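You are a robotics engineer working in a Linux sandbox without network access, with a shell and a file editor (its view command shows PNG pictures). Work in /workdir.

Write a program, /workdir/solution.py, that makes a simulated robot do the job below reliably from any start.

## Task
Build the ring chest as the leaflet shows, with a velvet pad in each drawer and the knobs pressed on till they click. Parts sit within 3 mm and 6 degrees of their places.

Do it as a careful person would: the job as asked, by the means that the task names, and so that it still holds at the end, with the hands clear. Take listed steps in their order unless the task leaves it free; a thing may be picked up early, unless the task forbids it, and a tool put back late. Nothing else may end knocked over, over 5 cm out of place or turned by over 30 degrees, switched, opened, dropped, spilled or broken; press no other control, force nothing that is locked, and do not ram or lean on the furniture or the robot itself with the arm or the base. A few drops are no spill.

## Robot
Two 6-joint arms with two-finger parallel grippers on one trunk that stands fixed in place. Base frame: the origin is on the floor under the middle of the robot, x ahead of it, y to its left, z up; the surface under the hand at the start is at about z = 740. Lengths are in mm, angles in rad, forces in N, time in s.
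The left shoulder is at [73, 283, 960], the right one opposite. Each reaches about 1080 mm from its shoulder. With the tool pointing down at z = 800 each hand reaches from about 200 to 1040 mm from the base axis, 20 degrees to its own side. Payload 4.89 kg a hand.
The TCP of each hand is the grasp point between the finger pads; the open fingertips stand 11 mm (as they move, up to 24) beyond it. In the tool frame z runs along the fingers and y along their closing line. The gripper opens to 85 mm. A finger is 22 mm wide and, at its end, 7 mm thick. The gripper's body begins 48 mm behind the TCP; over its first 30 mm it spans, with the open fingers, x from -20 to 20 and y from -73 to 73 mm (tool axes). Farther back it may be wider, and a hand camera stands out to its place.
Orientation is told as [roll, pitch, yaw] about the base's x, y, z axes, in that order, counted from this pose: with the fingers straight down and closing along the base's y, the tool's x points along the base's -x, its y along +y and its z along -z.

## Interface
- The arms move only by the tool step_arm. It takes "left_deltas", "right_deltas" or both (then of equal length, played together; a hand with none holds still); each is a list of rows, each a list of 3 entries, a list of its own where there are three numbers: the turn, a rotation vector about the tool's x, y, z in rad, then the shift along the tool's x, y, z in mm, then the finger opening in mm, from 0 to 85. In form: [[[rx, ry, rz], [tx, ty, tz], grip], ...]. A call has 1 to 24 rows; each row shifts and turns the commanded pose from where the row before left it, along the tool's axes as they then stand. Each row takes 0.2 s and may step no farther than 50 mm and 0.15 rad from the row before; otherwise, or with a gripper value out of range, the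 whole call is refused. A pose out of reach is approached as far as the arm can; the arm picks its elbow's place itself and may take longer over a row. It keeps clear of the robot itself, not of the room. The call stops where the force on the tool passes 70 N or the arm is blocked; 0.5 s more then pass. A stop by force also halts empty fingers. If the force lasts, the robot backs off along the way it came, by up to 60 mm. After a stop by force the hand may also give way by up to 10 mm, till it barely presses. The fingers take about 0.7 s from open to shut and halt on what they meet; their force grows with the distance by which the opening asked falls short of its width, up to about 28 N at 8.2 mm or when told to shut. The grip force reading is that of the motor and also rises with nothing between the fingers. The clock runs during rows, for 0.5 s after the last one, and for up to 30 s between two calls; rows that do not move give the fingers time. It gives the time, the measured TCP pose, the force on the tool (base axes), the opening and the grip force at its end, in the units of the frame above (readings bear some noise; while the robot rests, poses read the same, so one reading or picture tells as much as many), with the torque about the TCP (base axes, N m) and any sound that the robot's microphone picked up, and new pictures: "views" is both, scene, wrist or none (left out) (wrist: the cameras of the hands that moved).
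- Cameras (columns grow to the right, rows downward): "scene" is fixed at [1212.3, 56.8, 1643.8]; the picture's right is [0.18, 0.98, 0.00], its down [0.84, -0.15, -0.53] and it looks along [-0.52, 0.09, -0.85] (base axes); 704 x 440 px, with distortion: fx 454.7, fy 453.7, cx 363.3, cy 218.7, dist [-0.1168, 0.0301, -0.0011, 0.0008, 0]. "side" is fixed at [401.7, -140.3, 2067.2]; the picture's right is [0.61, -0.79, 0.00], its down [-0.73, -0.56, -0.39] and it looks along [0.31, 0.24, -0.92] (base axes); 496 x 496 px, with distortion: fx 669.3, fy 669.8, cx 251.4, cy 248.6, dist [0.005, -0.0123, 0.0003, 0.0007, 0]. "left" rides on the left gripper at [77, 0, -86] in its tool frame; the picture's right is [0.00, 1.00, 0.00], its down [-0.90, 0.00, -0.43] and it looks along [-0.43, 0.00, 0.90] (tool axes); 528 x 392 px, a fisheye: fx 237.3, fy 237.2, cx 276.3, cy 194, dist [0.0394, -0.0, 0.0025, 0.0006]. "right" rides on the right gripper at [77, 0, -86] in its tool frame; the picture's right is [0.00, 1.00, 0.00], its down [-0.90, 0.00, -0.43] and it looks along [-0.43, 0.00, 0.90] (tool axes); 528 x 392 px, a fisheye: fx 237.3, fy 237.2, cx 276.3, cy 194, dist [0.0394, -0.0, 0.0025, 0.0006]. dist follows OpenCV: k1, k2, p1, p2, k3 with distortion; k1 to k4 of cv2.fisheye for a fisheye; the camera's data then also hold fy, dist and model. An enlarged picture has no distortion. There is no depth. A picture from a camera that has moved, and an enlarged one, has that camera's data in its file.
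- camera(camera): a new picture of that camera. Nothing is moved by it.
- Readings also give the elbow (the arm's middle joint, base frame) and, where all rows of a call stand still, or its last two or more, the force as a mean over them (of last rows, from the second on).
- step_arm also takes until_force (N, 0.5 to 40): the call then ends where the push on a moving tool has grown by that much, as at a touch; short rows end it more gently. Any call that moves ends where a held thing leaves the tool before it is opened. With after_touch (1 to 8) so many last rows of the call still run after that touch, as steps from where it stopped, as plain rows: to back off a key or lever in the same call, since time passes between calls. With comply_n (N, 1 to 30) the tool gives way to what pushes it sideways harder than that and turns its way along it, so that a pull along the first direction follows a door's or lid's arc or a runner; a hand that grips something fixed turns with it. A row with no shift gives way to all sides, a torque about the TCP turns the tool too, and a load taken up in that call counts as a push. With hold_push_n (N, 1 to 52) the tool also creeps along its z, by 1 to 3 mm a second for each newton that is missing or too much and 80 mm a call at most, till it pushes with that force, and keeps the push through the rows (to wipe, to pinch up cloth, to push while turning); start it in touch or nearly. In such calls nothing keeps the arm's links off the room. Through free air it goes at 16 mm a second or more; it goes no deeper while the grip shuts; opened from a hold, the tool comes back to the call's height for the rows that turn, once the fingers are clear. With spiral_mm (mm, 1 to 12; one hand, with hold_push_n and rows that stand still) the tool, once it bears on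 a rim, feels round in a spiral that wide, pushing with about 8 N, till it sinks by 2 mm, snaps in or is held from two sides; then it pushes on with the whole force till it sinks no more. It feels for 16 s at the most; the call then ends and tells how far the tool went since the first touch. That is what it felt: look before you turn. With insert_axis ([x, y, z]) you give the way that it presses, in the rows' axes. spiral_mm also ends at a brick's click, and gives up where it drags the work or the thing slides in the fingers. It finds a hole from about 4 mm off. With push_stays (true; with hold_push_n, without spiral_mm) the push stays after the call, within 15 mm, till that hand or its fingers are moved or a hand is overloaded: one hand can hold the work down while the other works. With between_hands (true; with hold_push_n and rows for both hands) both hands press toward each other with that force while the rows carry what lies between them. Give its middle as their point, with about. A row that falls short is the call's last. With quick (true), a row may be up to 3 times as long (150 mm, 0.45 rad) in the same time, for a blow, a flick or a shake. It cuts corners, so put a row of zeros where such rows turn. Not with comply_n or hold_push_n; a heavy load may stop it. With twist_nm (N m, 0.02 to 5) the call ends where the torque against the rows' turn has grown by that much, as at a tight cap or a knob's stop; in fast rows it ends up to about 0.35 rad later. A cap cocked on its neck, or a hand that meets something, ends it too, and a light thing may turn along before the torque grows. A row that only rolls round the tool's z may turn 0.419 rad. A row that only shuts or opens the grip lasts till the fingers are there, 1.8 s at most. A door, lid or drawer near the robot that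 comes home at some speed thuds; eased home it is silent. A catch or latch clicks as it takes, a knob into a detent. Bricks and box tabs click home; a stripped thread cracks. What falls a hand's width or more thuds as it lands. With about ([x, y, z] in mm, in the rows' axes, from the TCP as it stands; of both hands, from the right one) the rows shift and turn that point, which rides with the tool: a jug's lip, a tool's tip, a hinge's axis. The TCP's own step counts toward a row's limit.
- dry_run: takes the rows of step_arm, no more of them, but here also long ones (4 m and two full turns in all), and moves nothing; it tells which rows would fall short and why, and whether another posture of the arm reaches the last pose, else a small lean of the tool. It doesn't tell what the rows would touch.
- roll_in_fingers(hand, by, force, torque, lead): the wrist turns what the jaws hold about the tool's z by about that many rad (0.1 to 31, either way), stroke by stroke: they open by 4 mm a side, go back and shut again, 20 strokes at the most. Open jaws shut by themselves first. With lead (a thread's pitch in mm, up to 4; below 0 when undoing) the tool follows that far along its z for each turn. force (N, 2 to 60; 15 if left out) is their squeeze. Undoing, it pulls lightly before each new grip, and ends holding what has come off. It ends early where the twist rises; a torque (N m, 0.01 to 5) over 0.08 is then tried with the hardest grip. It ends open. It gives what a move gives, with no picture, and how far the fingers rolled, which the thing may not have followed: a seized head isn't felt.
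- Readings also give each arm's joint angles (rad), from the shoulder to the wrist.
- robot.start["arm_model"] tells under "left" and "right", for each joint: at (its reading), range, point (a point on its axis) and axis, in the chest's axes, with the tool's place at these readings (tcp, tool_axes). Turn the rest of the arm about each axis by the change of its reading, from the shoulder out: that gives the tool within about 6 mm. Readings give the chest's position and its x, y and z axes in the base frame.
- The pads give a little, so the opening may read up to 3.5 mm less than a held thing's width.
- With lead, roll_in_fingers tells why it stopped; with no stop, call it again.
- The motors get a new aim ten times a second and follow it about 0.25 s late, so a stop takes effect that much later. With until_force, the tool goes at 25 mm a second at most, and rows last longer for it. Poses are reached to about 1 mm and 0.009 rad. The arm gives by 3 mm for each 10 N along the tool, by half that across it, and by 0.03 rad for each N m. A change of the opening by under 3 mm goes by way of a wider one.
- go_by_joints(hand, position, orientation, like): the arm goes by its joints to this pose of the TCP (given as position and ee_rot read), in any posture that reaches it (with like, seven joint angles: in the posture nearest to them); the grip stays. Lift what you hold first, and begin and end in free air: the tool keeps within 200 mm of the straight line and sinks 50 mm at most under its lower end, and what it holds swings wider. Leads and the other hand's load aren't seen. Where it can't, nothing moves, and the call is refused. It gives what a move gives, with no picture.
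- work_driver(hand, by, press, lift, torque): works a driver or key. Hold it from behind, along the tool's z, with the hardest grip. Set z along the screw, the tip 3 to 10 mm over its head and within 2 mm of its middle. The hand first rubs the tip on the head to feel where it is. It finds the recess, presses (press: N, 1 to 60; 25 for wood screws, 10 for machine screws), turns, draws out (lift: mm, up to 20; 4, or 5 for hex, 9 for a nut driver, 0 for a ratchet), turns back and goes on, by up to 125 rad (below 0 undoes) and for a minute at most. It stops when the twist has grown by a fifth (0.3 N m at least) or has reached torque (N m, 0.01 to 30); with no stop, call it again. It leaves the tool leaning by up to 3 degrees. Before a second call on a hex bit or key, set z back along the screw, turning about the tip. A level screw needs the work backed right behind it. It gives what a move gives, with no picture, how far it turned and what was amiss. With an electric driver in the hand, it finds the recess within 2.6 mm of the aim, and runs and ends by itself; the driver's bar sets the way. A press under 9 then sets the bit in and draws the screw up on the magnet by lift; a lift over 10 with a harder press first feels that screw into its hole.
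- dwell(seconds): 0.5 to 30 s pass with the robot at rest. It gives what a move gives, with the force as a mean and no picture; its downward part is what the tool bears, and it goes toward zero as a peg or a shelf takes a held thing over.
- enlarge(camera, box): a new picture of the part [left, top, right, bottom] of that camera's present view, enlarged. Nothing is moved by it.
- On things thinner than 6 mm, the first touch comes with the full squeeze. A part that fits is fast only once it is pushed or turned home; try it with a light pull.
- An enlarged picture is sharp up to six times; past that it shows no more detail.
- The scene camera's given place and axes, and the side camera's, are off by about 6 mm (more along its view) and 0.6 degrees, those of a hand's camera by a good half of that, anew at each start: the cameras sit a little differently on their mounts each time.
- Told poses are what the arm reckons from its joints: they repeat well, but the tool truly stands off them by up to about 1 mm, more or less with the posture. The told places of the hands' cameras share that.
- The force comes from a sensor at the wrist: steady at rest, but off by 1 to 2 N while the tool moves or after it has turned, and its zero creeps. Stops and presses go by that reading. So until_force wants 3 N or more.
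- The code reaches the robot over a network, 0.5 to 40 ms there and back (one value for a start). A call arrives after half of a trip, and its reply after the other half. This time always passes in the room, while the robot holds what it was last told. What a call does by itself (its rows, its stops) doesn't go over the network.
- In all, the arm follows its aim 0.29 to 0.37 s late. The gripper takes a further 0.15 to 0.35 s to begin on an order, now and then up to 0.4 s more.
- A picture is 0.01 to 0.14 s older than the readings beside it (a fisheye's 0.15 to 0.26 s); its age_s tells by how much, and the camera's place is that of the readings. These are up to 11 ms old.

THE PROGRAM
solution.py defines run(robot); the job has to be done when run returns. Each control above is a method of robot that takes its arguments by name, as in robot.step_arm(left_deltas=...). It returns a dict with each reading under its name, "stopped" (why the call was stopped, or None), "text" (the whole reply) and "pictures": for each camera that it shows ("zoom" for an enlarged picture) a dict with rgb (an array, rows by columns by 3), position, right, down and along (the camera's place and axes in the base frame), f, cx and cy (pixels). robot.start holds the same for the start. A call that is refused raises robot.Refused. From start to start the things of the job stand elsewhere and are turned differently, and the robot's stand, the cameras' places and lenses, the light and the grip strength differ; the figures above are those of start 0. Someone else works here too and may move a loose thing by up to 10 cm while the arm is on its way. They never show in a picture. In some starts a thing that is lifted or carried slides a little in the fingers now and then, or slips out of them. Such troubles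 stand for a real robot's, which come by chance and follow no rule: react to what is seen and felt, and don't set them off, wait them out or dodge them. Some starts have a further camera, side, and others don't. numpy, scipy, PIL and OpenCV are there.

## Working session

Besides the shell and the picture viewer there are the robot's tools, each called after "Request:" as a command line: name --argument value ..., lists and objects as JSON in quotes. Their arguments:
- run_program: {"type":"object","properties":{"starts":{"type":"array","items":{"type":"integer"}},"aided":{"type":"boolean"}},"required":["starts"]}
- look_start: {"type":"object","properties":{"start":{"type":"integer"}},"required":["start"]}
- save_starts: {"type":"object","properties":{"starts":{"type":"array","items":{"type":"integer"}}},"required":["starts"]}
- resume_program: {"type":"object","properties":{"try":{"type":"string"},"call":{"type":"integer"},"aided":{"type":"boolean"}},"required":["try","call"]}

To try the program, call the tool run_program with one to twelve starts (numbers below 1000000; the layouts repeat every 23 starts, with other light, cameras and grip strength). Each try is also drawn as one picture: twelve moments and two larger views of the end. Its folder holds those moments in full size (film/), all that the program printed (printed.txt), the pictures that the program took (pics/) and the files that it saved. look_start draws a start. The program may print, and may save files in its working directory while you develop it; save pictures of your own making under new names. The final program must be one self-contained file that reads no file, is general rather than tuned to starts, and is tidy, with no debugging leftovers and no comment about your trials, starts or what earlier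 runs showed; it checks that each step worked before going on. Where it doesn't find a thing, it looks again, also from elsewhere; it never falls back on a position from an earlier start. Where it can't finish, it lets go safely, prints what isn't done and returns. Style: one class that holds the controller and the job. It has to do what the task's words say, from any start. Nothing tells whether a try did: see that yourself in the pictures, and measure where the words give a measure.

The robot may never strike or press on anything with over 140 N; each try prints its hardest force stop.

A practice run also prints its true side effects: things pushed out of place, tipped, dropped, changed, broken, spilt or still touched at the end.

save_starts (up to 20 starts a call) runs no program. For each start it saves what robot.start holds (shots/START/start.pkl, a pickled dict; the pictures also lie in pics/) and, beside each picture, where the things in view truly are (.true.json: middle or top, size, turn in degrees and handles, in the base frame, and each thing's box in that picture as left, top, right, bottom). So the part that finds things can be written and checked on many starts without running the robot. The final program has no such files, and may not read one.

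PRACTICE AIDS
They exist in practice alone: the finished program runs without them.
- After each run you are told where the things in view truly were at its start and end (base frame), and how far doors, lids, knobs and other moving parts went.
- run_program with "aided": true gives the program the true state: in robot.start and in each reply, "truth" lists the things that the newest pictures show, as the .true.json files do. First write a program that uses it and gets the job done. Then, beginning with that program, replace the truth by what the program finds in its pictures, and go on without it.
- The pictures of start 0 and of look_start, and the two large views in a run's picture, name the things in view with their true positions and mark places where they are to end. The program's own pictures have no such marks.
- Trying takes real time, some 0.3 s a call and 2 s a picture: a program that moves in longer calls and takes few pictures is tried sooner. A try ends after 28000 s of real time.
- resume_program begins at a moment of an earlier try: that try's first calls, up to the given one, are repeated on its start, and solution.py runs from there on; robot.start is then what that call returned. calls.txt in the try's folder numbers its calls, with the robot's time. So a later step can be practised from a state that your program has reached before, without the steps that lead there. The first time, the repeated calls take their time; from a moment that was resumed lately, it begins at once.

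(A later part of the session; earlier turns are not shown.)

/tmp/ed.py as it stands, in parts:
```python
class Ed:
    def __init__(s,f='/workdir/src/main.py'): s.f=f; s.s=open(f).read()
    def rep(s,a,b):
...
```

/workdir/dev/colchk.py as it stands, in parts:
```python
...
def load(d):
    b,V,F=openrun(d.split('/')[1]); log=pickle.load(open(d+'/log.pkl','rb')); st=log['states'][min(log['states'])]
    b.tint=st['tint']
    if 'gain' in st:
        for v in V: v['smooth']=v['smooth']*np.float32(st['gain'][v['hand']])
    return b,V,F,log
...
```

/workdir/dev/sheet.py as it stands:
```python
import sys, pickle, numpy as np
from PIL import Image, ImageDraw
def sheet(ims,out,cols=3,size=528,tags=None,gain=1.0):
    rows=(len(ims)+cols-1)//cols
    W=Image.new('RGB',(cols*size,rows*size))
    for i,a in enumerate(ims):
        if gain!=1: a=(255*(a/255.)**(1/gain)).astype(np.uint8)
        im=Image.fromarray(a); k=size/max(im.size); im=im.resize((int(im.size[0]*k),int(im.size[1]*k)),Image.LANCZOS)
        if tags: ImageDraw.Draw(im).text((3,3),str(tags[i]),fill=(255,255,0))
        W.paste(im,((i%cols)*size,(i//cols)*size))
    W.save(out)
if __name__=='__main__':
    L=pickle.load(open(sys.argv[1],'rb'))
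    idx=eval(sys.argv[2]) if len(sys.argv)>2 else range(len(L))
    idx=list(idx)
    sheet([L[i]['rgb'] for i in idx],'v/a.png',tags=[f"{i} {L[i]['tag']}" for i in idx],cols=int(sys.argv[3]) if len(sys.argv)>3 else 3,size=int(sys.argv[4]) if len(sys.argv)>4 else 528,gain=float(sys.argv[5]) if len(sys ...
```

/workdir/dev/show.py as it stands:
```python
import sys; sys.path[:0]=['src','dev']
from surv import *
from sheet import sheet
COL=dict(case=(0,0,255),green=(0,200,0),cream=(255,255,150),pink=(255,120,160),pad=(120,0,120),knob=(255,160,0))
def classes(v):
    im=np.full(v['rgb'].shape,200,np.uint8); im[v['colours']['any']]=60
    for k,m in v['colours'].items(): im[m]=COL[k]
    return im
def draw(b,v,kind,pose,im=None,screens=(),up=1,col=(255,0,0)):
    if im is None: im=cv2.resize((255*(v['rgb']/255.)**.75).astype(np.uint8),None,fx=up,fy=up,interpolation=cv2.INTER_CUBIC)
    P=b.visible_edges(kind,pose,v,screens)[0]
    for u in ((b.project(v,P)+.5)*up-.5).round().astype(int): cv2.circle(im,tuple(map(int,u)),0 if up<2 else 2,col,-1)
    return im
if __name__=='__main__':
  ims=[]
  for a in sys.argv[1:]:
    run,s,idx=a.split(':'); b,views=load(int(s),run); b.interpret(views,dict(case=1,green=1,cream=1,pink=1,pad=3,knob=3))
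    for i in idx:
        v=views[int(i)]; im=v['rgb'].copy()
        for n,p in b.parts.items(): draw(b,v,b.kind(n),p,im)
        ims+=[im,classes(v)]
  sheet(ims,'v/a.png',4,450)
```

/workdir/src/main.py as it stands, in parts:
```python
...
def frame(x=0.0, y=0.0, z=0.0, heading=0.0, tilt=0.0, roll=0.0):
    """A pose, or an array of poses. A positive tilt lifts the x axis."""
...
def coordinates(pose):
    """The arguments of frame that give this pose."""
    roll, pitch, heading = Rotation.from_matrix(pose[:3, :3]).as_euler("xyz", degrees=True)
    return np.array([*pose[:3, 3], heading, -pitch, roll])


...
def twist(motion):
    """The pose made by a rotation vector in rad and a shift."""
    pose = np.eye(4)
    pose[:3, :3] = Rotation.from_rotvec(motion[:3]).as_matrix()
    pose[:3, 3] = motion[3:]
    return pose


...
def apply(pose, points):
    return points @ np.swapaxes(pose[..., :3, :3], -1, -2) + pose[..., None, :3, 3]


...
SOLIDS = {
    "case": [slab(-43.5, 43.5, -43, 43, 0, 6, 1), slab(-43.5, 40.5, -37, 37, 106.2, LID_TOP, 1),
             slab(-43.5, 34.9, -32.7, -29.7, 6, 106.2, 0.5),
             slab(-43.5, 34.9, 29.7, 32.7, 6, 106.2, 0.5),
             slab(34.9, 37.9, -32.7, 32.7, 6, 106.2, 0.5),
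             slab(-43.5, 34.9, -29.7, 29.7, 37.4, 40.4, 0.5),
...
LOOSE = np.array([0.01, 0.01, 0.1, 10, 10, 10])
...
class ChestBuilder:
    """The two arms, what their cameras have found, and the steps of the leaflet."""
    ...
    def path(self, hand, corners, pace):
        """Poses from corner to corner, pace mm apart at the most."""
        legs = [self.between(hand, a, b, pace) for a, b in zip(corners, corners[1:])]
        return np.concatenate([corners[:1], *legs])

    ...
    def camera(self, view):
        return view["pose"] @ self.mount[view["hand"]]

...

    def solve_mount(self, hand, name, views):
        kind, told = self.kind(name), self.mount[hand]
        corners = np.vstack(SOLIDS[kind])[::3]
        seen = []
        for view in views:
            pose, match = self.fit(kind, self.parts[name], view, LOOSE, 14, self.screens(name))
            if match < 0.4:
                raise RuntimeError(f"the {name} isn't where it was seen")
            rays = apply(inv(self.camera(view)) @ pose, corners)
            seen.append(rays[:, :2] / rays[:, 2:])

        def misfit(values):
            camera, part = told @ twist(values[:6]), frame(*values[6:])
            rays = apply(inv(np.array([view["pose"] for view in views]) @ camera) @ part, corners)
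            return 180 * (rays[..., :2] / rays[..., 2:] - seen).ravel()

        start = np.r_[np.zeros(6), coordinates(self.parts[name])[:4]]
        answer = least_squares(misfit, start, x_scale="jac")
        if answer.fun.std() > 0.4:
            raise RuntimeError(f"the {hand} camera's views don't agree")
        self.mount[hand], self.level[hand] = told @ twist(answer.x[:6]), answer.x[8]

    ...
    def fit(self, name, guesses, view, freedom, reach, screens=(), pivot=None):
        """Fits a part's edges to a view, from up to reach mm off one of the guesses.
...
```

```bash
cd /workdir; cat > dev/cal2.py <<'E'
import sys,glob,pickle,json
sys.path[:0]=['src','dev']
from colchk import *
R=pickle.load(open('/tmp/cal.pkl','rb'))
def truth(r):
    s=int(r['run'].split('start')[1])%23; T=[]
    for p in glob.glob(f'shots/{s}/pics/*.true.json'): T+=json.load(open(p))['things']
    T=[t for t in T if ('pad' in t['name'])==(r['kind']=='pad')]
    t=min(T,key=lambda t:norm(np.array(t['centre'][:2])-r['pose'][:2,3]))
    c=np.array(t['centre'][:2]); return c+(3*r['pose'][:2,0] if r['kind']=='drawer' else 0)
def solve(b,r,rounds,W,loss='linear',fs=0.15):
    hand,kind,views,told=r['hand'],r['kind'],r['views'],r['mount'][r['hand']]
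    b.mount=dict(r['mount']); b.level=dict(r['level'])
    corners=np.vstack(SOLIDS[kind])[::3]; values=np.r_[np.zeros(6),coordinates(r['pose'])[:4]]; part=r['pose']; out=[]
    for n,(reach,free) in enumerate(rounds):
        fits=r['fits'] if n==0 else [b.fit(kind,part,v,free,reach,r['screens']) for v in views]
        rays=np.array([apply(inv(b.camera(v))@p,corners) for v,(p,m) in zip(views,fits)]); seen=rays[...,:2]/rays[...,2:]
        def misfit(x):
            rays=apply(inv(np.array([v['pose'] for v in views])@told@twist(x[:6]))@frame(*x[6:]),corners)
            e=180*(rays[...,:2]/rays[...,2:]-seen).ravel()
            return np.r_[e/np.sqrt(len(corners)),W*np.r_[x[:6],x[8]-740]/[.006,.006,.006,4,4,6,2]]
        a=least_squares(misfit,values,x_scale='jac'); values=a.x
        e=a.fun[:-7].reshape(4,-1)*np.sqrt(len(corners))
        b.mount[hand]=told@twist(values[:6]); b.level[hand]=values[8]; part=frame(*values[6:])
        out.append(dict(x=values.copy(),rms=e.std(),per=np.sqrt((e**2).mean(1)),match=np.array([m for _,m in fits])))
    return out
def one(i):
    r=R[i]; rb=type('R',(),dict(Refused=ZeroDivisionError))(); rb.start=pickle.load(open('shots/0/start.pkl','rb')); b=ChestBuilder(rb)
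    return {k:solve(b,r,*a) for k,a in CFG.items()},truth(r)
CFG={'old':([(14,LOOSE)],0),
     'it':([(14,LOOSE),(5,LOOSE),(2,LOOSE/3)],0),
     'itW':([(14,LOOSE),(5,LOOSE),(2,LOOSE/3)],.1),
     'itW2':([(14,LOOSE),(5,LOOSE),(2,LOOSE/3)],.25)}
if __name__=='__main__':
    with Pool(2) as p: O=p.map(one,range(len(R)))
    pickle.dump(O,open('/tmp/cal2.pkl','wb'))
E
cat > dev/cal3.py <<'E'
import pickle,numpy as np
np.set_printoptions(precision=2,suppress=True,linewidth=200)
R=pickle.load(open('/tmp/cal.pkl','rb')); O=pickle.load(open('/tmp/cal2.pkl','rb'))
for kind in ('drawer','pad'):
  for k in O[0][0]:
    for n in range(len(O[0][0][k])):
        I=[i for i,r in enumerate(R) if r['kind']==kind]
        X=np.array([O[i][0][k][n]['x'] for i in I]); rms=np.array([O[i][0][k][n]['rms'] for i in I]); T=np.array([O[i][1] for i in I]); M=np.array([O[i][0][k][n]['match'] for i in I])
        e=np.linalg.norm(X[:,6:8]-T,axis=1)
        print(kind,k,n,'rot sd',np.degrees(X[:,:3]).std(0),'level %.2f sd %.2f [%.1f %.1f]'%(X[:,8].mean(),X[:,8].std(),X[:,8].min(),X[:,8].max()),'xy med %.2f 90%% %.2f max %.2f'%(np.median(e),np.percentile(e,90),e.max()),'rms',np.percentile(rms,[50,90,100]).round(3),'match',np.percentile(M.min(1),[0,10,50]))
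for i,r in enumerate(R):
    if r['run'] in('035_start79','031_start53','033_start68','031_start59','031_start57') and r['hand']=='right':
        for k in O[i][0]:
            for o in O[i][0][k]: print(r['run'],k,np.degrees(o['x'][:3]),o['x'][3:6],o['x'][6:8]-O[i][1],'%.2f'%o['x'][8],o['per'],o['match'])
E
time OMP_NUM_THREADS=1 python3 dev/cal2.py; python3 dev/cal3.py
```

```text
drawer old 0 rot sd [0.25 0.25 0.31] level 739.89 sd 0.58 [738.4 741.0] xy med 0.59 90% 1.16 max 82.18 rms [0.07 0.14 0.33] match [0.62 0.77 0.83]
drawer it 0 rot sd [0.25 0.25 0.31] level 739.89 sd 0.58 [738.4 741.0] xy med 0.59 90% 1.16 max 82.18 rms [0.07 0.14 0.33] match [0.62 0.77 0.83]
drawer it 1 rot sd [0.22 0.29 0.29] level 739.95 sd 0.55 [738.4 741.0] xy med 0.59 90% 1.16 max 82.17 rms [0.08 0.14 0.33] match [0.58 0.77 0.83]
drawer it 2 rot sd [0.22 0.26 0.29] level 739.93 sd 0.54 [738.4 741.0] xy med 0.58 90% 1.16 max 82.16 rms [0.07 0.12 0.33] match [0.5  0.75 0.83]
drawer itW 0 rot sd [0.19 0.15 0.15] level 739.90 sd 0.57 [738.4 741.0] xy med 0.58 90% 1.16 max 82.18 rms [0.08 0.14 0.34] match [0.62 0.77 0.83]
drawer itW 1 rot sd [0.17 0.14 0.13] level 739.97 sd 0.54 [738.5 741.0] xy med 0.58 90% 1.17 max 82.17 rms [0.08 0.14 0.19] match [0.41 0.76 0.83]
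drawer itW 2 rot sd [0.17 0.13 0.13] level 739.94 sd 0.53 [738.5 741.0] xy med 0.58 90% 1.17 max 82.15 rms [0.07 0.1  0.14] match [0.38 0.75 0.82]
drawer itW2 0 rot sd [0.1  0.08 0.07] level 739.92 sd 0.54 [738.6 740.9] xy med 0.58 90% 1.17 max 82.18 rms [0.08 0.14 0.35] match [0.62 0.77 0.83]
drawer itW2 1 rot sd [0.09 0.07 0.07] level 739.98 sd 0.50 [738.7 740.9] xy med 0.58 90% 1.18 max 82.17 rms [0.09 0.14 0.22] match [0.57 0.76 0.83]
drawer itW2 2 rot sd [0.09 0.07 0.06] level 739.96 sd 0.50 [738.7 740.9] xy med 0.58 90% 1.16 max 82.15 rms [0.08 0.12 0.32] match [0.38 0.74 0.82]
pad old 0 rot sd [0.21 0.52 0.61] level 739.82 sd 1.83 [734.3 751.2] xy med 0.58 90% 1.26 max 75.69 rms [0.09 0.19 1.19] match [0.18 0.58 0.75]
pad it 0 rot sd [0.21 0.52 0.61] level 739.82 sd 1.83 [734.3 751.2] xy med 0.58 90% 1.26 max 75.69 rms [0.09 0.19 1.19] match [0.18 0.58 0.75]
pad it 1 rot sd [0.19 0.28 0.3 ] level 739.80 sd 0.58 [738.3 741.3] xy med 0.56 90% 1.25 max 75.68 rms [0.08 0.11 0.19] match [0.66 0.71 0.77]
pad it 2 rot sd [0.19 0.31 0.34] level 739.79 sd 0.58 [738.3 741.3] xy med 0.56 90% 1.25 max 75.68 rms [0.08 0.11 0.19] match [0.66 0.72 0.77]
pad itW 0 rot sd [0.13 0.11 0.1 ] level 739.82 sd 1.78 [734.4 750.8] xy med 0.58 90% 1.23 max 75.70 rms [0.1  0.19 1.2 ] match [0.18 0.58 0.75]
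pad itW 1 rot sd [0.11 0.1  0.07] level 739.81 sd 0.57 [738.4 741.2] xy med 0.56 90% 1.25 max 75.69 rms [0.08 0.12 0.2 ] match [0.65 0.71 0.77]
pad itW 2 rot sd [0.1  0.09 0.07] level 739.80 sd 0.57 [738.4 741.2] xy med 0.57 90% 1.25 max 75.69 rms [0.08 0.12 0.19] match [0.66 0.72 0.77]
pad itW2 0 rot sd [0.07 0.05 0.03] level 739.82 sd 1.55 [734.8 749.1] xy med 0.58 90% 1.24 max 75.70 rms [0.1  0.2  1.22] match [0.18 0.58 0.75]
pad itW2 1 rot sd [0.05 0.05 0.02] level 739.82 sd 0.53 [738.5 741.1] xy med 0.56 90% 1.25 max 75.69 rms [0.08 0.12 0.2 ] match [0.66 0.71 0.77]
pad itW2 2 rot sd [0.05 0.05 0.02] level 739.82 sd 0.52 [738.5 741.1] xy med 0.57 90% 1.25 max 75.69 rms [0.08 0.12 0.2 ] match [0.66 0.72 0.78]
031_start53 old [-0.07 -2.96  3.32] [  7.49   5.97 -12.44] [-0.54 -1.14] 751.16 [1.22 0.82 1.24 1.39] [0.72 0.9  0.76 0.18]
031_start53 it [-0.07 -2.96  3.32] [  7.49   5.97 -12.44] [-0.54 -1.14] 751.16 [1.22 0.82 1.24 1.39] [0.72 0.9  0.76 0.18]
031_start53 it [-0.2  -0.27  0.16] [-1.45 -2.99 -5.5 ] [ 0.1  -0.19] 739.11 [0.06 0.06 0.05 0.09] [0.74 0.9  0.77 0.76]
031_start53 it [-0.2  -0.11 -0.01] [-2.   -2.93 -5.64] [ 0.13 -0.18] 739.13 [0.06 0.04 0.05 0.08] [0.81 0.9  0.83 0.79]
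031_start53 itW [-0.09 -0.41  0.33] [ -0.91   5.51 -12.22] [-0.61 -0.98] 750.82 [1.22 0.75 1.25 1.45] [0.72 0.9  0.76 0.18]
031_start53 itW [-0.11 -0.07 -0.02] [-2.15 -2.63 -5.56] [ 0.1  -0.18] 739.15 [0.06 0.05 0.06 0.08] [0.73 0.9  0.77 0.77]
031_start53 itW [-0.08 -0.07 -0.02] [-2.17 -2.5  -5.69] [ 0.13 -0.18] 739.16 [0.06 0.05 0.05 0.08] [0.81 0.9  0.84 0.8 ]
031_start53 itW2 [-0.11 -0.12  0.05] [ -1.86   4.36 -10.51] [-0.65 -0.98] 749.10 [1.21 0.5  1.22 1.64] [0.72 0.9  0.76 0.18]
031_start53 itW2 [-0.01 -0.06 -0.01] [-2.17 -2.21 -5.54] [ 0.1  -0.17] 739.26 [0.06 0.06 0.06 0.09] [0.72 0.9  0.77 0.77]
031_start53 itW2 [ 0.01 -0.06 -0.01] [-2.19 -2.12 -5.66] [ 0.13 -0.17] 739.27 [0.06 0.06 0.06 0.09] [0.81 0.9  0.83 0.8 ]
031_start53 old [-0.12  0.41 -0.18] [-3.49 -2.58 -4.72] [0.24 0.01] 739.22 [0.06 0.05 0.13 0.09] [0.68 0.91 0.65 0.59]
031_start53 it [-0.12  0.41 -0.18] [-3.49 -2.58 -4.72] [0.24 0.01] 739.22 [0.06 0.05 0.13 0.09] [0.68 0.91 0.65 0.59]
031_start53 it [-0.15 -0.04  0.1 ] [-2.12 -2.59 -5.72] [ 0.12 -0.15] 739.42 [0.05 0.03 0.05 0.05] [0.69 0.91 0.77 0.8 ]
031_start53 it [-0.15 -0.12  0.16] [-1.86 -2.57 -5.76] [ 0.14 -0.14] 739.43 [0.05 0.03 0.05 0.05] [0.77 0.91 0.8  0.82]
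031_start53 itW [-0.06  0.09  0.08] [-2.4  -2.34 -4.79] [0.24 0.05] 739.27 [0.06 0.06 0.14 0.09] [0.68 0.91 0.65 0.59]
031_start53 itW [-0.08 -0.03  0.03] [-2.16 -2.3  -5.76] [ 0.12 -0.16] 739.45 [0.05 0.04 0.05 0.05] [0.69 0.91 0.77 0.8 ]
031_start53 itW [-0.06 -0.04  0.02] [-2.12 -2.24 -5.8 ] [ 0.13 -0.16] 739.46 [0.05 0.04 0.05 0.06] [0.77 0.91 0.8  0.83]
031_start53 itW2 [ 0.01 -0.    0.03] [-2.08 -2.04 -4.78] [0.25 0.05] 739.37 [0.08 0.08 0.14 0.09] [0.68 0.91 0.65 0.59]
031_start53 itW2 [ 0.   -0.04  0.01] [-2.09 -1.98 -5.7 ] [ 0.13 -0.15] 739.52 [0.05 0.05 0.06 0.06] [0.69 0.91 0.77 0.8 ]
031_start53 itW2 [ 0.01 -0.05  0.  ] [-2.08 -1.94 -5.72] [ 0.14 -0.15] 739.53 [0.05 0.05 0.06 0.06] [0.77 0.91 0.8  0.83]
031_start57 old [-0.   -0.17  0.75] [ 2.64  4.3  -3.21] [0.23 0.17] 741.33 [0.14 0.26 0.13 0.21] [0.87 0.87 0.82 0.9 ]
031_start57 it [-0.   -0.17  0.75] [ 2.64  4.3  -3.21] [0.23 0.17] 741.33 [0.14 0.26 0.13 0.21] [0.87 0.87 0.82 0.9 ]
031_start57 it [ 0.02 -0.15  0.79] [ 2.54  4.36 -3.22] [0.25 0.14] 741.28 [0.15 0.26 0.14 0.21] [0.9  0.89 0.84 0.92]
031_start57 it [ 0.05 -0.22  0.93] [ 2.74  4.48 -3.22] [0.26 0.13] 741.30 [0.15 0.26 0.14 0.2 ] [0.91 0.89 0.84 0.92]
031_start57 itW [-0.06  0.12  0.22] [ 1.72  4.06 -3.17] [0.2 0.2] 741.29 [0.14 0.27 0.12 0.21] [0.87 0.87 0.82 0.9 ]
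031_start57 itW [-0.05  0.14  0.23] [ 1.64  4.07 -3.18] [0.22 0.18] 741.23 [0.15 0.27 0.13 0.21] [0.91 0.89 0.84 0.92]
031_start57 itW [-0.06  0.13  0.21] [ 1.68  4.02 -3.14] [0.22 0.19] 741.21 [0.15 0.26 0.13 0.2 ] [0.91 0.89 0.84 0.92]
031_start57 itW2 [-0.09  0.09  0.06] [ 1.88  3.85 -2.97] [0.18 0.2 ] 741.13 [0.14 0.29 0.12 0.2 ] [0.87 0.87 0.82 0.9 ]
031_start57 itW2 [-0.09  0.09  0.06] [ 1.86  3.83 -2.96] [0.19 0.19] 741.07 [0.15 0.29 0.13 0.2 ] [0.88 0.89 0.85 0.92]
031_start57 itW2 [-0.09  0.08  0.05] [ 1.91  3.8  -2.93] [0.2  0.19] 741.04 [0.15 0.28 0.13 0.19] [0.89 0.89 0.84 0.92]
031_start59 old [-0.14  1.15 -1.85] [-5.16  1.59 -3.18] [-0.07 -0.63] 739.44 [0.11 0.19 0.1  0.1 ] [0.66 0.62 0.7  0.74]
031_start59 it [-0.14  1.15 -1.85] [-5.16  1.59 -3.18] [-0.07 -0.63] 739.44 [0.11 0.19 0.1  0.1 ] [0.66 0.62 0.7  0.74]
031_start59 it [-0.27  0.1  -0.31] [-1.69  1.22 -4.02] [-0.2  -0.72] 739.72 [0.08 0.09 0.08 0.13] [0.78 0.9  0.83 0.87]
031_start59 it [-0.26  0.01 -0.22] [-1.47  1.27 -4.18] [-0.16 -0.75] 739.73 [0.05 0.09 0.06 0.12] [0.83 0.91 0.85 0.87]
031_start59 itW [-0.11  0.01 -0.26] [-1.46  1.51 -3.19] [-0.23 -0.68] 739.36 [0.1  0.26 0.1  0.06] [0.66 0.62 0.7  0.74]
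031_start59 itW [-0.19 -0.07 -0.06] [-1.17  1.48 -4.04] [-0.23 -0.73] 739.71 [0.08 0.1  0.08 0.12] [0.78 0.91 0.83 0.87]
031_start59 itW [-0.18 -0.07 -0.05] [-1.2   1.56 -4.19] [-0.18 -0.75] 739.73 [0.05 0.09 0.06 0.11] [0.84 0.91 0.85 0.87]
031_start59 itW2 [-0.07 -0.04 -0.06] [-1.31  1.65 -3.13] [-0.25 -0.68] 739.37 [0.1  0.27 0.1  0.06] [0.66 0.62 0.7  0.74]
031_start59 itW2 [-0.09 -0.05 -0.02] [-1.27  1.83 -4.11] [-0.19 -0.73] 739.72 [0.04 0.11 0.06 0.11] [0.83 0.91 0.83 0.87]
031_start59 itW2 [-0.09 -0.05 -0.01] [-1.28  1.85 -4.1 ] [-0.18 -0.74] 739.73 [0.05 0.11 0.06 0.11] [0.83 0.91 0.85 0.87]
033_start68 old [ 0.04  0.04 -0.11] [-1.06 -3.72 -2.36] [0.19 0.2 ] 739.20 [0.15 0.11 0.1  0.13] [0.53 0.81 0.81 0.92]
033_start68 it [ 0.04  0.04 -0.11] [-1.06 -3.72 -2.36] [0.19 0.2 ] 739.20 [0.15 0.11 0.1  0.13] [0.53 0.81 0.81 0.92]
033_start68 it [-0.1  -0.39  0.02] [ 0.28 -3.98 -4.56] [ 0.26 -0.06] 739.94 [0.07 0.1  0.06 0.09] [0.83 0.81 0.81 0.92]
033_start68 it [-0.09 -0.42 -0.02] [ 0.4  -3.94 -4.61] [ 0.27 -0.07] 739.91 [0.07 0.09 0.07 0.09] [0.84 0.83 0.84 0.94]
033_start68 itW [ 0.06 -0.02 -0.02] [-0.87 -3.63 -2.38] [0.2  0.21] 739.23 [0.15 0.11 0.1  0.13] [0.53 0.81 0.81 0.92]
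033_start68 itW [-0.03 -0.18 -0.07] [-0.43 -3.74 -4.58] [ 0.26 -0.08] 739.94 [0.07 0.11 0.06 0.1 ] [0.83 0.81 0.81 0.92]
033_start68 itW [-0.   -0.18 -0.09] [-0.42 -3.64 -4.64] [ 0.27 -0.08] 739.94 [0.07 0.1  0.07 0.1 ] [0.84 0.84 0.84 0.93]
033_start68 itW2 [ 0.08 -0.02 -0.01] [-0.85 -3.51 -2.39] [0.2  0.21] 739.31 [0.14 0.1  0.11 0.14] [0.53 0.81 0.81 0.92]
033_start68 itW2 [ 0.04 -0.07 -0.03] [-0.79 -3.46 -4.5 ] [ 0.27 -0.07] 739.98 [0.08 0.11 0.06 0.1 ] [0.84 0.8  0.81 0.92]
033_start68 itW2 [ 0.06 -0.07 -0.03] [-0.81 -3.41 -4.57] [ 0.28 -0.08] 739.98 [0.08 0.11 0.07 0.11] [0.83 0.84 0.84 0.94]
035_start79 old [-0.3   0.81 -0.76] [-3.62 -3.29  1.74] [-0.7  0.4] 734.25 [0.41 0.38 0.38 0.34] [0.69 0.85 0.78 0.49]
035_start79 it [-0.3   0.81 -0.76] [-3.62 -3.29  1.74] [-0.7  0.4] 734.25 [0.41 0.38 0.38 0.34] [0.69 0.85 0.78 0.49]
035_start79 it [-0.01  0.21 -0.04] [-1.7   0.85 -2.  ] [-1.05  0.36] 738.88 [0.06 0.05 0.07 0.08] [0.74 0.85 0.81 0.88]
035_start79 it [-0.    0.23 -0.09] [-1.74  0.89 -2.01] [-1.04  0.36] 738.89 [0.06 0.04 0.07 0.08] [0.77 0.86 0.82 0.88]
035_start79 itW [-0.15  0.16 -0.03] [-1.51 -2.76  1.59] [-0.74  0.43] 734.36 [0.42 0.35 0.38 0.37] [0.69 0.85 0.78 0.49]
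035_start79 itW [-0.01  0.06  0.04] [-1.17  0.86 -2.  ] [-1.05  0.37] 738.89 [0.06 0.05 0.07 0.08] [0.77 0.85 0.82 0.88]
035_start79 itW [-0.01  0.05  0.04] [-1.14  0.87 -2.  ] [-1.05  0.37] 738.89 [0.06 0.05 0.07 0.08] [0.78 0.85 0.82 0.88]
035_start79 itW2 [0.   0.03 0.01] [-1.05 -1.97  1.21] [-0.72  0.45] 734.80 [0.42 0.28 0.39 0.45] [0.69 0.85 0.78 0.49]
035_start79 itW2 [-0.01  0.    0.02] [-0.98  0.87 -1.98] [-1.05  0.37] 738.95 [0.06 0.06 0.07 0.08] [0.77 0.85 0.82 0.88]
035_start79 itW2 [-0.02 -0.    0.01] [-0.96  0.87 -1.98] [-1.05  0.37] 738.95 [0.06 0.06 0.07 0.08] [0.78 0.85 0.82 0.88]
real	4m5.180s
user	7m43.028s
sys	0m11.399s
```

```bash
cd /workdir; python3 - <<'E'
import pickle,numpy as np
np.set_printoptions(precision=2,suppress=True,linewidth=200)
R=pickle.load(open('/tmp/cal.pkl','rb')); O=pickle.load(open('/tmp/cal2.pkl','rb'))
for i,r in enumerate(R):
    o=O[i][0]['it'][1]
    if o['rms']>.15 or o['match'].min()<.68:
        for k in ('it','itW'):
            for o in O[i][0][k]: print(r['run'],r['hand'],r['kind'],k,np.degrees(o['x'][:3]),o['x'][3:6],o['x'][6:8]-O[i][1],'%.2f'%o['x'][8],o['per'],o['match'])
E
```

```text
025_start41 left drawer it [-0.94  0.42 -0.41] [ 0.14 -1.56 -6.18] [0.22 0.58] 739.31 [0.17 0.22 0.13 0.12] [0.73 0.69 0.62 0.92]
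025_start41 left drawer it [-0.54  0.09 -0.24] [ 1.19  0.48 -9.64] [-0.2   0.67] 740.05 [0.22 0.28 0.44 0.35] [0.81 0.73 0.58 0.63]
025_start41 left drawer it [-0.4  -0.08  0.08] [ 1.59  0.8  -8.8 ] [-0.18  0.44] 740.12 [0.26 0.16 0.53 0.23] [0.5  0.68 0.57 0.63]
025_start41 left drawer itW [-0.72  0.11 -0.04] [ 1.17 -0.71 -6.4 ] [0.21 0.59] 739.47 [0.14 0.27 0.11 0.09] [0.73 0.69 0.62 0.92]
025_start41 left drawer itW [-0.45  0.05 -0.06] [ 1.56  0.73 -7.75] [0.24 0.79] 740.18 [0.31 0.11 0.15 0.12] [0.81 0.74 0.41 0.63]
025_start41 left drawer itW [-0.34  0.06  0.01] [ 1.36  0.92 -6.92] [0.25 0.56] 740.22 [0.07 0.04 0.07 0.08] [0.5  0.74 0.38 0.63]
025_start42 left pad it [ 0.05 -0.25  0.2 ] [ 3.77 -1.15  3.31] [0.55 0.38] 740.42 [0.17 0.17 0.18 0.14] [0.77 0.81 0.8  0.85]
025_start42 left pad it [ 0.06 -0.28  0.23] [ 3.87 -1.12  3.3 ] [0.56 0.38] 740.43 [0.17 0.17 0.18 0.14] [0.77 0.92 0.8  0.85]
025_start42 left pad it [ 0.09 -0.28  0.25] [ 3.87 -1.02  3.29] [0.56 0.38] 740.43 [0.17 0.17 0.18 0.14] [0.77 0.92 0.8  0.85]
025_start42 left pad itW [ 0.04 -0.02 -0.02] [ 3.02 -1.18  3.29] [0.53 0.38] 740.42 [0.17 0.17 0.18 0.14] [0.77 0.81 0.8  0.85]
025_start42 left pad itW [ 0.05 -0.02 -0.02] [ 3.03 -1.17  3.29] [0.53 0.38] 740.42 [0.17 0.17 0.18 0.14] [0.77 0.92 0.8  0.85]
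025_start42 left pad itW [ 0.06 -0.   -0.02] [ 2.96 -1.12  3.29] [0.53 0.38] 740.42 [0.17 0.17 0.18 0.14] [0.77 0.92 0.8  0.85]
025_start46 right pad it [-0.09 -0.01  0.35] [-2.68  4.39  0.83] [-0.94 -0.27] 739.49 [0.12 0.08 0.11 0.14] [0.89 0.76 0.81 0.87]
025_start46 right pad it [-0.04 -0.05  0.36] [-2.57  4.53  0.62] [-0.97 -0.3 ] 739.44 [0.12 0.08 0.1  0.14] [0.92 0.66 0.86 0.89]
025_start46 right pad it [-0.05  0.01  0.36] [-2.75  4.47  0.63] [-0.97 -0.3 ] 739.42 [0.12 0.08 0.1  0.14] [0.93 0.66 0.87 0.89]
025_start46 right pad itW [-0.1   0.04  0.13] [-2.82  4.35  0.82] [-0.94 -0.25] 739.49 [0.13 0.08 0.11 0.14] [0.89 0.76 0.81 0.87]
025_start46 right pad itW [-0.08  0.03  0.13] [-2.77  4.41  0.62] [-0.97 -0.28] 739.44 [0.12 0.08 0.1  0.13] [0.92 0.66 0.86 0.89]
025_start46 right pad itW [-0.09  0.04  0.11] [-2.82  4.34  0.63] [-0.96 -0.28] 739.43 [0.12 0.08 0.1  0.14] [0.93 0.66 0.86 0.9 ]
025_start48 right pad it [-0.   -0.34 -0.01] [ 2.97  2.01 -4.22] [-0.79 -0.22] 739.08 [0.14 0.14 0.12 0.12] [0.64 0.78 0.74 0.76]
025_start48 right pad it [-0.19 -0.38 -0.11] [ 3.1   1.46 -4.63] [-0.78 -0.23] 739.14 [0.11 0.1  0.09 0.11] [0.82 0.67 0.87 0.89]
025_start48 right pad it [-0.2  -0.41 -0.08] [ 3.21  1.44 -4.61] [-0.78 -0.23] 739.12 [0.12 0.11 0.09 0.11] [0.82 0.69 0.87 0.89]
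025_start48 right pad itW [-0.03 -0.12 -0.1 ] [ 2.24  1.93 -4.21] [-0.77 -0.22] 739.09 [0.15 0.15 0.12 0.12] [0.64 0.78 0.74 0.76]
025_start48 right pad itW [-0.14 -0.16 -0.14] [ 2.35  1.65 -4.65] [-0.77 -0.22] 739.15 [0.11 0.11 0.09 0.11] [0.83 0.65 0.87 0.89]
025_start48 right pad itW [-0.13 -0.14 -0.12] [ 2.29  1.7  -4.64] [-0.77 -0.22] 739.14 [0.12 0.12 0.1  0.11] [0.82 0.67 0.87 0.89]
031_start57 right pad it [-0.   -0.17  0.75] [ 2.64  4.3  -3.21] [0.23 0.17] 741.33 [0.14 0.26 0.13 0.21] [0.87 0.87 0.82 0.9 ]
031_start57 right pad it [ 0.02 -0.15  0.79] [ 2.54  4.36 -3.22] [0.25 0.14] 741.28 [0.15 0.26 0.14 0.21] [0.9  0.89 0.84 0.92]
031_start57 right pad it [ 0.05 -0.22  0.93] [ 2.74  4.48 -3.22] [0.26 0.13] 741.30 [0.15 0.26 0.14 0.2 ] [0.91 0.89 0.84 0.92]
031_start57 right pad itW [-0.06  0.12  0.22] [ 1.72  4.06 -3.17] [0.2 0.2] 741.29 [0.14 0.27 0.12 0.21] [0.87 0.87 0.82 0.9 ]
031_start57 right pad itW [-0.05  0.14  0.23] [ 1.64  4.07 -3.18] [0.22 0.18] 741.23 [0.15 0.27 0.13 0.21] [0.91 0.89 0.84 0.92]
031_start57 right pad itW [-0.06  0.13  0.21] [ 1.68  4.02 -3.14] [0.22 0.19] 741.21 [0.15 0.26 0.13 0.2 ] [0.91 0.89 0.84 0.92]
033_start62 right pad it [-0.2   0.59 -0.25] [ 2.13 -2.67 -1.6 ] [0.3 0.1] 739.90 [0.06 0.15 0.06 0.08] [0.82 0.68 0.81 0.74]
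033_start62 right pad it [-0.21  0.63 -0.24] [ 2.   -2.71 -1.61] [0.3 0.1] 739.89 [0.06 0.14 0.06 0.07] [0.82 0.67 0.82 0.79]
033_start62 right pad it [-0.23  0.64 -0.25] [ 1.96 -2.81 -1.58] [0.3 0.1] 739.87 [0.06 0.14 0.05 0.07] [0.82 0.69 0.82 0.79]
033_start62 right pad itW [-0.11  0.25  0.04] [ 3.25 -2.35 -1.66] [0.34 0.11] 739.94 [0.06 0.15 0.06 0.08] [0.82 0.68 0.81 0.74]
033_start62 right pad itW [-0.12  0.26  0.05] [ 3.22 -2.36 -1.68] [0.34 0.12] 739.92 [0.06 0.15 0.06 0.08] [0.82 0.7  0.82 0.78]
033_start62 right pad itW [-0.1   0.24  0.04] [ 3.29 -2.33 -1.65] [0.34 0.11] 739.90 [0.06 0.15 0.06 0.08] [0.82 0.7  0.82 0.78]
033_start69 right pad it [-0.17 -0.19  0.34] [ 1.57  1.99 -0.2 ] [0.12 0.56] 741.24 [0.09 0.1  0.09 0.09] [0.89 0.78 0.86 0.88]
033_start69 right pad it [-0.19 -0.21  0.37] [ 1.65  1.89 -0.15] [0.12 0.56] 741.19 [0.1  0.1  0.09 0.1 ] [0.89 0.68 0.86 0.88]
033_start69 right pad it [-0.2  -0.22  0.41] [ 1.68  1.86 -0.11] [0.14 0.56] 741.19 [0.09 0.1  0.09 0.09] [0.88 0.67 0.86 0.87]
033_start69 right pad itW [-0.13  0.01  0.07] [ 0.95  2.09 -0.21] [0.1  0.58] 741.22 [0.09 0.1  0.09 0.1 ] [0.89 0.78 0.86 0.88]
033_start69 right pad itW [-0.15  0.    0.07] [ 0.97  2.03 -0.16] [0.1  0.57] 741.18 [0.1  0.1  0.09 0.1 ] [0.89 0.67 0.86 0.88]
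033_start69 right pad itW [-0.14  0.01  0.07] [ 0.94  2.05 -0.13] [0.1  0.58] 741.16 [0.1  0.1  0.09 0.1 ] [0.88 0.68 0.86 0.87]
```

```bash
cd /workdir; python3 - <<'E'
import sys; sys.path.insert(0,'dev')
from ed import Ed
e=Ed('src/main.py')
a=e.s.index("    def solve_mount(self") if hasattr(e,'s') else None
print(open('dev/ed.py').read())
E
grep -nE "=====|Trouble|fit[0-9]+ (case|green|cream|pink)|share" runs/035_start74/printed.txt | sed -n '60,150p' | cut -c1-170
```

```text
class Ed:
    def __init__(s,f='/workdir/src/main.py'): s.f=f; s.s=open(f).read()
    def rep(s,a,b):
        assert a in s.s,a
        s.s=s.s.replace(a,b)
    def cut(s,a,b,new):
        i=s.s.index(a); j=s.s.index(b,i); s.s=s.s[:i]+new+s.s[j:]
    def save(s): open(s.f,'w').write(s.s)

210:#423 t=993.0   fit101 case [99] match 0.83 d [8.15 0.14 0.08] [-0.   -0.   -0.71]
211:#423 t=993.0   fit102 green [99] match 0.62 d [-5.31  0.14 -0.04] [-0.   -0.   -0.04]
212:#423 t=993.0     share green left 0.87
217:#432 t=1008.5   fit105 case [102] match 0.62 d [ 5.39 -0.18  0.3 ] [-0.   -0.    0.13]
218:#432 t=1008.5   fit106 green [102] match 0.31 d [-1.64  0.16 -0.02] [-0.   -0.   -0.05]
219:#432 t=1008.5     share green left 0.89
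220:Trouble: the green drawer isn't seen in its slot
224:#453 t=1063.9 ===== the knob on the green drawer 1431
225:#456 t=1073.3   fit108 case [107] match 0.52 d [-0.93  0.93  0.96] [-0.06 -0.01  1.05]
226:#456 t=1073.3   fit109 pink [107] match 0.58 d [ 1.05 -0.4  -0.04] [-0.02 -0.    0.51]
229:#456 t=1073.3   fit111 cream [107] match 0.73 d [ 1.43  1.7  -0.  ] [-0.02  0.01 -0.23]
232:#456 t=1073.3   fit113 green [107] match 0.72 d [-0.29  0.38  0.28] [-0.    0.02 -0.12]
240:#472 t=1122.7   fit116 case [109] match 0.77 d [2.47 0.12 0.07] [ 0.   -0.   -0.99]
241:#473 t=1122.7   fit117 case [110] match 0.75 d [12.01 -0.45  0.31] [-0.    0.   -0.11]
242:#473 t=1122.7   fit118 green [110] match 0.29 d [-1.43  0.1  -0.02] [-0.   -0.   -0.04]
243:#473 t=1122.7     share green left 0.88
244:Trouble: the green drawer isn't seen in its slot
248:#494 t=1179.2 ===== the knob on the green drawer 1573
249:#497 t=1188.6   fit120 case [115] match 0.51 d [-1.24  0.9   1.12] [-0.02  0.08  0.92]
250:#497 t=1188.6   fit121 pink [115] match 0.60 d [ 1.03 -0.31 -0.08] [-0.02 -0.01  0.5 ]
253:#497 t=1188.6   fit123 cream [115] match 0.76 d [ 1.4   1.86 -0.07] [-0.02  0.   -0.09]
256:#497 t=1188.6   fit125 green [115] match 0.68 d [-0.3   0.43  0.26] [-0.    0.02 -0.11]
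264:#513 t=1238.2   fit128 case [117] match 0.72 d [2.41 0.23 0.08] [ 0.  -0.  -0.9]
265:#514 t=1238.2   fit129 case [118] match 0.85 d [ 8.11 -0.13  0.1 ] [-0.   -0.   -0.74]
266:#514 t=1238.2   fit130 green [118] match 0.60 d [-4.94  0.16 -0.04] [-0.   -0.   -0.05]
267:#514 t=1238.2     share green left 0.84
272:#523 t=1254.1   fit133 case [121] match 0.62 d [6.47 0.27 0.22] [-0.   -0.    0.01]
273:#523 t=1254.1   fit134 green [121] match 0.30 d [-1.76  0.15 -0.02] [-0.   -0.   -0.05]
274:#523 t=1254.1     share green left 0.86
275:Trouble: the green drawer isn't seen in its slot
279:#544 t=1308.8 ===== the knob on the green drawer 1752
280:#547 t=1318.2   fit136 case [126] match 0.49 d [-1.27  0.89  0.94] [-0.1   0.01  1.05]
281:#547 t=1318.2   fit137 pink [126] match 0.59 d [ 1.11 -0.53 -0.11] [-0.01 -0.01  0.36]
284:#547 t=1318.2   fit139 cream [126] match 0.66 d [ 1.46  1.64 -0.09] [-0.01  0.01 -0.21]
287:#547 t=1318.2   fit141 green [126] match 0.70 d [-0.24  0.28  0.24] [-0.    0.02 -0.18]
295:Trouble: the knob 0 slipped out of the fingers
297:#568 t=1373.7 ===== the knob on the green drawer 1825
298:#571 t=1383.3   fit145 case [132] match 0.83 d [ 1.98  1.37 -0.14] [-0.65  0.    0.1 ]
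299:#571 t=1383.3   fit146 pink [132] match 0.76 d [-0.31  0.76  0.16] [-0.02  0.01  0.29]
302:#571 t=1383.3   fit148 cream [132] match 0.69 d [-0.59  0.31  0.32] [-0.01  0.02 -0.04]
305:#571 t=1383.3   fit150 green [132] match 0.75 d [-0.03  0.05  0.23] [-0.    0.01  0.25]
334:#609 t=1483.8   fit159 case [140] match 0.65 d [-0.92 -0.03 -0.29] [ 0.   -0.    0.07]
335:#610 t=1483.8   fit160 case [141] match 0.74 d [0.05 0.06 0.  ] [-0.   -0.   -0.73]
336:#610 t=1483.8   fit161 green [141] match 0.72 d [-0.03  0.27 -0.  ] [-0.   -0.   -0.07]
337:#610 t=1483.8     share green left 0.89
343:#623 t=1509.4   fit164 case [144] match 0.97 d [ 1.79 -0.72 -0.31] [-0.38  0.02 -0.11]
344:#623 t=1509.4   fit165 pink [144] match 0.67 d [-0.38  0.37  0.28] [-0.01  0.01  0.15]
347:#623 t=1509.4   fit167 cream [144] match 0.61 d [-0.6   0.28  0.35] [-0.    0.01  0.04]
350:#623 t=1509.4   fit169 green [144] match 0.79 d [-0.26 -0.64  0.34] [0.   0.01 0.17]
351:#623 t=1509.4     share green left 0.79
355:#633 t=1532.9 ===== the knob on the cream drawer 2011
356:#636 t=1542.0   fit172 case [149] match 0.55 d [-1.06  1.12  1.04] [-0.03 -0.02  1.2 ]
357:#636 t=1542.0   fit173 pink [149] match 0.55 d [ 1.3  -0.37 -0.05] [-0.01 -0.01  0.4 ]
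360:#636 t=1542.0   fit175 cream [149] match 0.71 d [ 1.57  1.89 -0.05] [-0.02  0.   -0.07]
363:#636 t=1542.0   fit177 green [149] match 0.93 d [1.77 0.2  0.  ] [-0.    0.   -0.41]
364:#636 t=1542.0     share green left 0.79
378:#666 t=1620.8   fit181 case [152] match 0.78 d [ 1.86  0.55 -0.  ] [ 0.   -0.   -1.08]
379:#667 t=1620.8   fit182 case [153] match 0.68 d [9.9  0.2  0.17] [-0.    0.   -0.44]
380:#667 t=1620.8   fit183 cream [153] match 0.35 d [-0.56 -0.04 -0.  ] [-0.   -0.    0.03]
381:Trouble: the cream drawer isn't seen in its slot
385:#688 t=1676.8 ===== the knob on the cream drawer 2162
386:#691 t=1686.0   fit185 case [158] match 0.56 d [-1.16  0.67  0.83] [-0.2   0.03  0.87]
387:#691 t=1686.0   fit186 pink [158] match 0.75 d [0.95 1.77 0.1 ] [-0.03 -0.01  0.37]
390:#691 t=1686.0   fit188 cream [158] match 0.70 d [ 1.44  1.42 -0.01] [-0.02  0.01 -0.05]
393:#691 t=1686.0   fit190 green [158] match 0.90 d [ 1.68 -0.    0.01] [ 0.    0.   -0.24]
394:#691 t=1686.0     share green left 0.79
402:#707 t=1735.5   fit193 case [160] match 0.77 d [ 2.18  0.53 -0.08] [ 0.   -0.   -0.67]
403:#708 t=1735.5   fit194 case [161] match 0.68 d [ 9.24 -0.21  0.19] [-0.    0.   -0.37]
404:#708 t=1735.5   fit195 cream [161] match 0.32 d [ 0.03 -0.14  0.01] [-0.    0.    0.08]
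405:Trouble: the cream drawer isn't seen in its slot
409:#730 t=1792.7 ===== the knob on the cream drawer 2292
410:#733 t=1802.1   fit197 case [166] match 0.70 d [ 1.41  1.43 -0.24] [-0.72  0.08  0.24]
411:#733 t=1802.1   fit198 pink [166] match 0.66 d [-0.31  0.68  0.16] [-0.02  0.    0.2 ]
414:#733 t=1802.1   fit200 cream [166] match 0.63 d [-0.55  0.26  0.33] [-0.    0.02 -0.09]
417:#733 t=1802.1   fit202 green [166] match 0.78 d [-0.19 -0.8   0.22] [ 0.   -0.    0.07]
418:#733 t=1802.1     share green left 0.79
426:#749 t=1852.5   fit205 case [168] match 0.64 d [-1.01  0.17 -0.39] [ 0.   -0.    0.19]
427:#750 t=1852.5   fit206 case [169] match 0.68 d [0.1  0.32 0.13] [-0.   -0.    0.04]
428:#750 t=1852.5   fit207 cream [169] match 0.74 d [-0.28  0.43  0.01] [-0.   -0.   -0.19]
434:#764 t=1881.4   fit210 case [172] match 0.77 d [ 1.09 -1.37 -0.  ] [-0.38 -0.   -0.32]
435:#764 t=1881.4   fit211 pink [172] match 0.63 d [-0.34  0.4   0.22] [-0.01  0.    0.08]
438:#764 t=1881.4   fit213 cream [172] match 0.66 d [-0.5   0.31  0.31] [-0.    0.01  0.  ]
439:#764 t=1881.4     share cream left 0.81
442:#764 t=1881.4   fit215 green [172] match 0.75 d [-0.2  -0.59  0.29] [0.   0.   0.06]
443:#764 t=1881.4     share green left 0.79
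447:#774 t=1907.1 ===== the knob on the pink drawer 2421
448:#777 t=1917.0   fit218 case [177] match 0.71 d [ 1.7   1.43 -0.33] [-0.66  0.1   0.07]
449:#777 t=1917.0   fit219 pink [177] match 0.79 d [-0.11  0.69  0.09] [-0.02 -0.    0.25]
452:#777 t=1917.0   fit221 cream [177] match 0.65 d [-0.34  0.38  0.23] [-0.01  0.01  0.19]
453:#777 t=1917.0     share cream left 0.81
456:#777 t=1917.0   fit223 green [177] match 0.74 d [-0.18 -0.81  0.29] [-0.    0.01  0.17]
```

```bash
cd /workdir; python3 dev/rep.py '035_start74' 108 145 116 117; sed -n '190,260p' runs/035_start74/printed.txt | cut -c1-190
```

```text
#385 t=889.3 put left [ 850.98 -226.02  738.83  180.      0.      0.  ]
#389 t=907.1    touch left short [-0.95  0.63  0.82] F [-0.2, 0.1, 2.9] False 
#403 t=933.7 survey [92, 95] case(803,97,-31) knob0(851,-225,-0) knob1(907,-210,-0) knob2(966,-385,0) 
#403 t=933.7 ===== the knob on the green drawer 1238
#406 t=943.2   fit92 case [96] match 0.51 d [-1.62  1.09  1.36] [-0.01  0.    1.16]
#406 t=943.2   fit93 pink [96] match 0.59 d [ 1.15 -0.37 -0.04] [-0.01 -0.    0.39]
#406 t=943.2   fit94 knob [96] match 0.27 d [ 0.18 -0.05 -0.11] [0. 0. 0.]
#406 t=943.2   proud -1.2 pink
#406 t=943.2   fit95 cream [96] match 0.82 d [ 1.51  1.94 -0.01] [-0.02 -0.   -0.15]
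#406 t=943.2   fit96 knob [96] match 0.48 d [-0.43 -0.08  0.28] [ 0. -0.  0.]
#406 t=943.2   proud -1.5 cream
#406 t=943.2   fit97 green [96] match 0.69 d [-0.17  0.25  0.23] [-0.    0.02 -0.34]
#406 t=943.2   fit98 knob [96] match 0.24 d [ 0.39  0.08 -0.39] [-0.  0.  0.]
#406 t=943.2   proud 0.2 green
#406 t=943.2 pick left knob 0 [ 840.19 -225.25  765.76  180.    -50.     -0.  ]
#410 t=959.0   fit99 knob [97] match 1.00 d [-0.01 -0.02  0.03] [0. 0. 0.]
#412 t=962.4    touch left short [0.64 0.14 0.25] F [0.0, -0.3, 0.0] False 
#414 t=965.3     lifted, width 14.9 True
#420 t=989.4    touch right short [4.01 0.35 9.7 ] F [0.3, 0.0, 1.5] True [1.5, -0.4, 2.6]
#422 t=993.0   fit100 case [98] match 0.74 d [ 2.19  0.61 -0.15] [ 0.  -0.  -1.2]
#423 t=993.0   fit101 case [99] match 0.83 d [8.15 0.14 0.08] [-0.   -0.   -0.71]
#423 t=993.0   fit102 green [99] match 0.62 d [-5.31  0.14 -0.04] [-0.   -0.   -0.04]
#423 t=993.0     share green left 0.87
#425 t=997.1   fit103 knob [100] match 0.90 d [-0.59  1.34  0.34] [ 0.36  0.01 -0.29]
#427 t=1003.2   settled 2 [ 0.14 -0.24 -0.11] [-0.07 -0.09 -0.06]
#428 t=1003.2   fit104 knob [101] match 0.87 d [-0.02 -0.02 -0.07] [ 0.03 -0.08  0.01]
#429 t=1005.3    touch left short [-6.37 -0.74  6.25] F [0.3, -0.2, 0.1] True [1.9, -1.7, 15.5]
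#432 t=1008.5   fit105 case [102] match 0.62 d [ 5.39 -0.18  0.3 ] [-0.   -0.    0.13]
#432 t=1008.5   fit106 green [102] match 0.31 d [-1.64  0.16 -0.02] [-0.   -0.   -0.05]
#432 t=1008.5     share green left 0.89
Trouble: the green drawer isn't seen in its slot
#435 t=1019.3 put left [ 851.31 -225.26  738.83 -180.     -0.      0.  ]
#439 t=1037.2    touch left short [-0.07  1.22  1.71] F [0.0, -1.2, 2.9] False 
#453 t=1063.9 survey [103, 106] case(804,97,-31) knob0(850,-225,-0) knob1(907,-209,0) knob2(966,-385,0) 
#453 t=1063.9 ===== the knob on the green drawer 1431
#456 t=1073.3   fit108 case [107] match 0.52 d [-0.93  0.93  0.96] [-0.06 -0.01  1.05]
#456 t=1073.3   fit109 pink [107] match 0.58 d [ 1.05 -0.4  -0.04] [-0.02 -0.    0.51]
#456 t=1073.3   fit110 knob [107] match 0.31 d [-0.03 -0.1   0.02] [ 0. -0.  0.]
#456 t=1073.3   proud -1.1 pink
#456 t=1073.3   fit111 cream [107] match 0.73 d [ 1.43  1.7  -0.  ] [-0.02  0.01 -0.23]
#456 t=1073.3   fit112 knob [107] match 0.41 d [-0.33  0.04  0.24] [-0. -0.  0.]
#456 t=1073.3   proud -1.4 cream
#456 t=1073.3   fit113 green [107] match 0.72 d [-0.29  0.38  0.28] [-0.    0.02 -0.12]
#456 t=1073.3   fit114 knob [107] match 0.31 d [-0.7  -0.28  0.65] [ 0. -0. -0.]
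#456 t=1073.3   proud 0.3 green
#456 t=1073.3 pick left knob 0 [ 838.72 -224.57  765.76  180.    -50.     -0.  ]
#460 t=1089.1   fit115 knob [108] match 1.00 d [-0.03 -0.03  0.05] [0. 0. 0.]
#462 t=1092.4    touch left short [-0.25  0.35  0.39] F [-0.1, 0.0, 0.1] False 
#464 t=1095.2     lifted, width 14.9 True
#470 t=1119.1    touch right short [ 3.31 -0.75 10.78] F [-0.2, 0.0, 1.3] True [1.2, -0.2, 2.7]
#472 t=1122.7   fit116 case [109] match 0.77 d [2.47 0.12 0.07] [ 0.   -0.   -0.99]
#473 t=1122.7   fit117 case [110] match 0.75 d [12.01 -0.45  0.31] [-0.    0.   -0.11]
#473 t=1122.7   fit118 green [110] match 0.29 d [-1.43  0.1  -0.02] [-0.   -0.   -0.04]
#473 t=1122.7     share green left 0.88
Trouble: the green drawer isn't seen in its slot
#476 t=1134.7 put left [ 850.54 -225.25  738.85 -180.     -0.      0.  ]
#480 t=1152.6    touch left short [-1.16 -0.25  1.02] F [0.7, 0.1, 2.2] False 
#494 t=1179.2 survey [111, 114] case(804,97,-31) knob0(851,-224,-0) knob1(907,-209,-0) knob2(966,-385,0) 
#494 t=1179.2 ===== the knob on the green drawer 1573
#497 t=1188.6   fit120 case [115] match 0.51 d [-1.24  0.9   1.12] [-0.02  0.08  0.92]
#497 t=1188.6   fit121 pink [115] match 0.60 d [ 1.03 -0.31 -0.08] [-0.02 -0.01  0.5 ]
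#497 t=1188.6   fit122 knob [115] match 0.31 d [ 0.21 -0.06 -0.13] [0. 0. 0.]
#497 t=1188.6   proud -1.0 pink
#497 t=1188.6   fit123 cream [115] match 0.76 d [ 1.4   1.86 -0.07] [-0.02  0.   -0.09]
#497 t=1188.6   fit124 knob [115] match 0.38 d [-0.4   0.05  0.26] [-0. -0.  0.]
#497 t=1188.6   proud -1.4 cream
#497 t=1188.6   fit125 green [115] match 0.68 d [-0.3   0.43  0.26] [-0.    0.02 -0.11]
#497 t=1188.6   fit126 knob [115] match 0.35 d [-0.9  -0.31  0.85] [ 0. -0. -0.]
#497 t=1188.6   proud 0.3 green
#497 t=1188.6 pick left knob 0 [ 839.48 -224.26  765.76  180.    -50.     -0.  ]
#501 t=1204.6   fit127 knob [116] match 0.98 d [-0.04 -0.03 -0.01] [0. 0. 0.]
```

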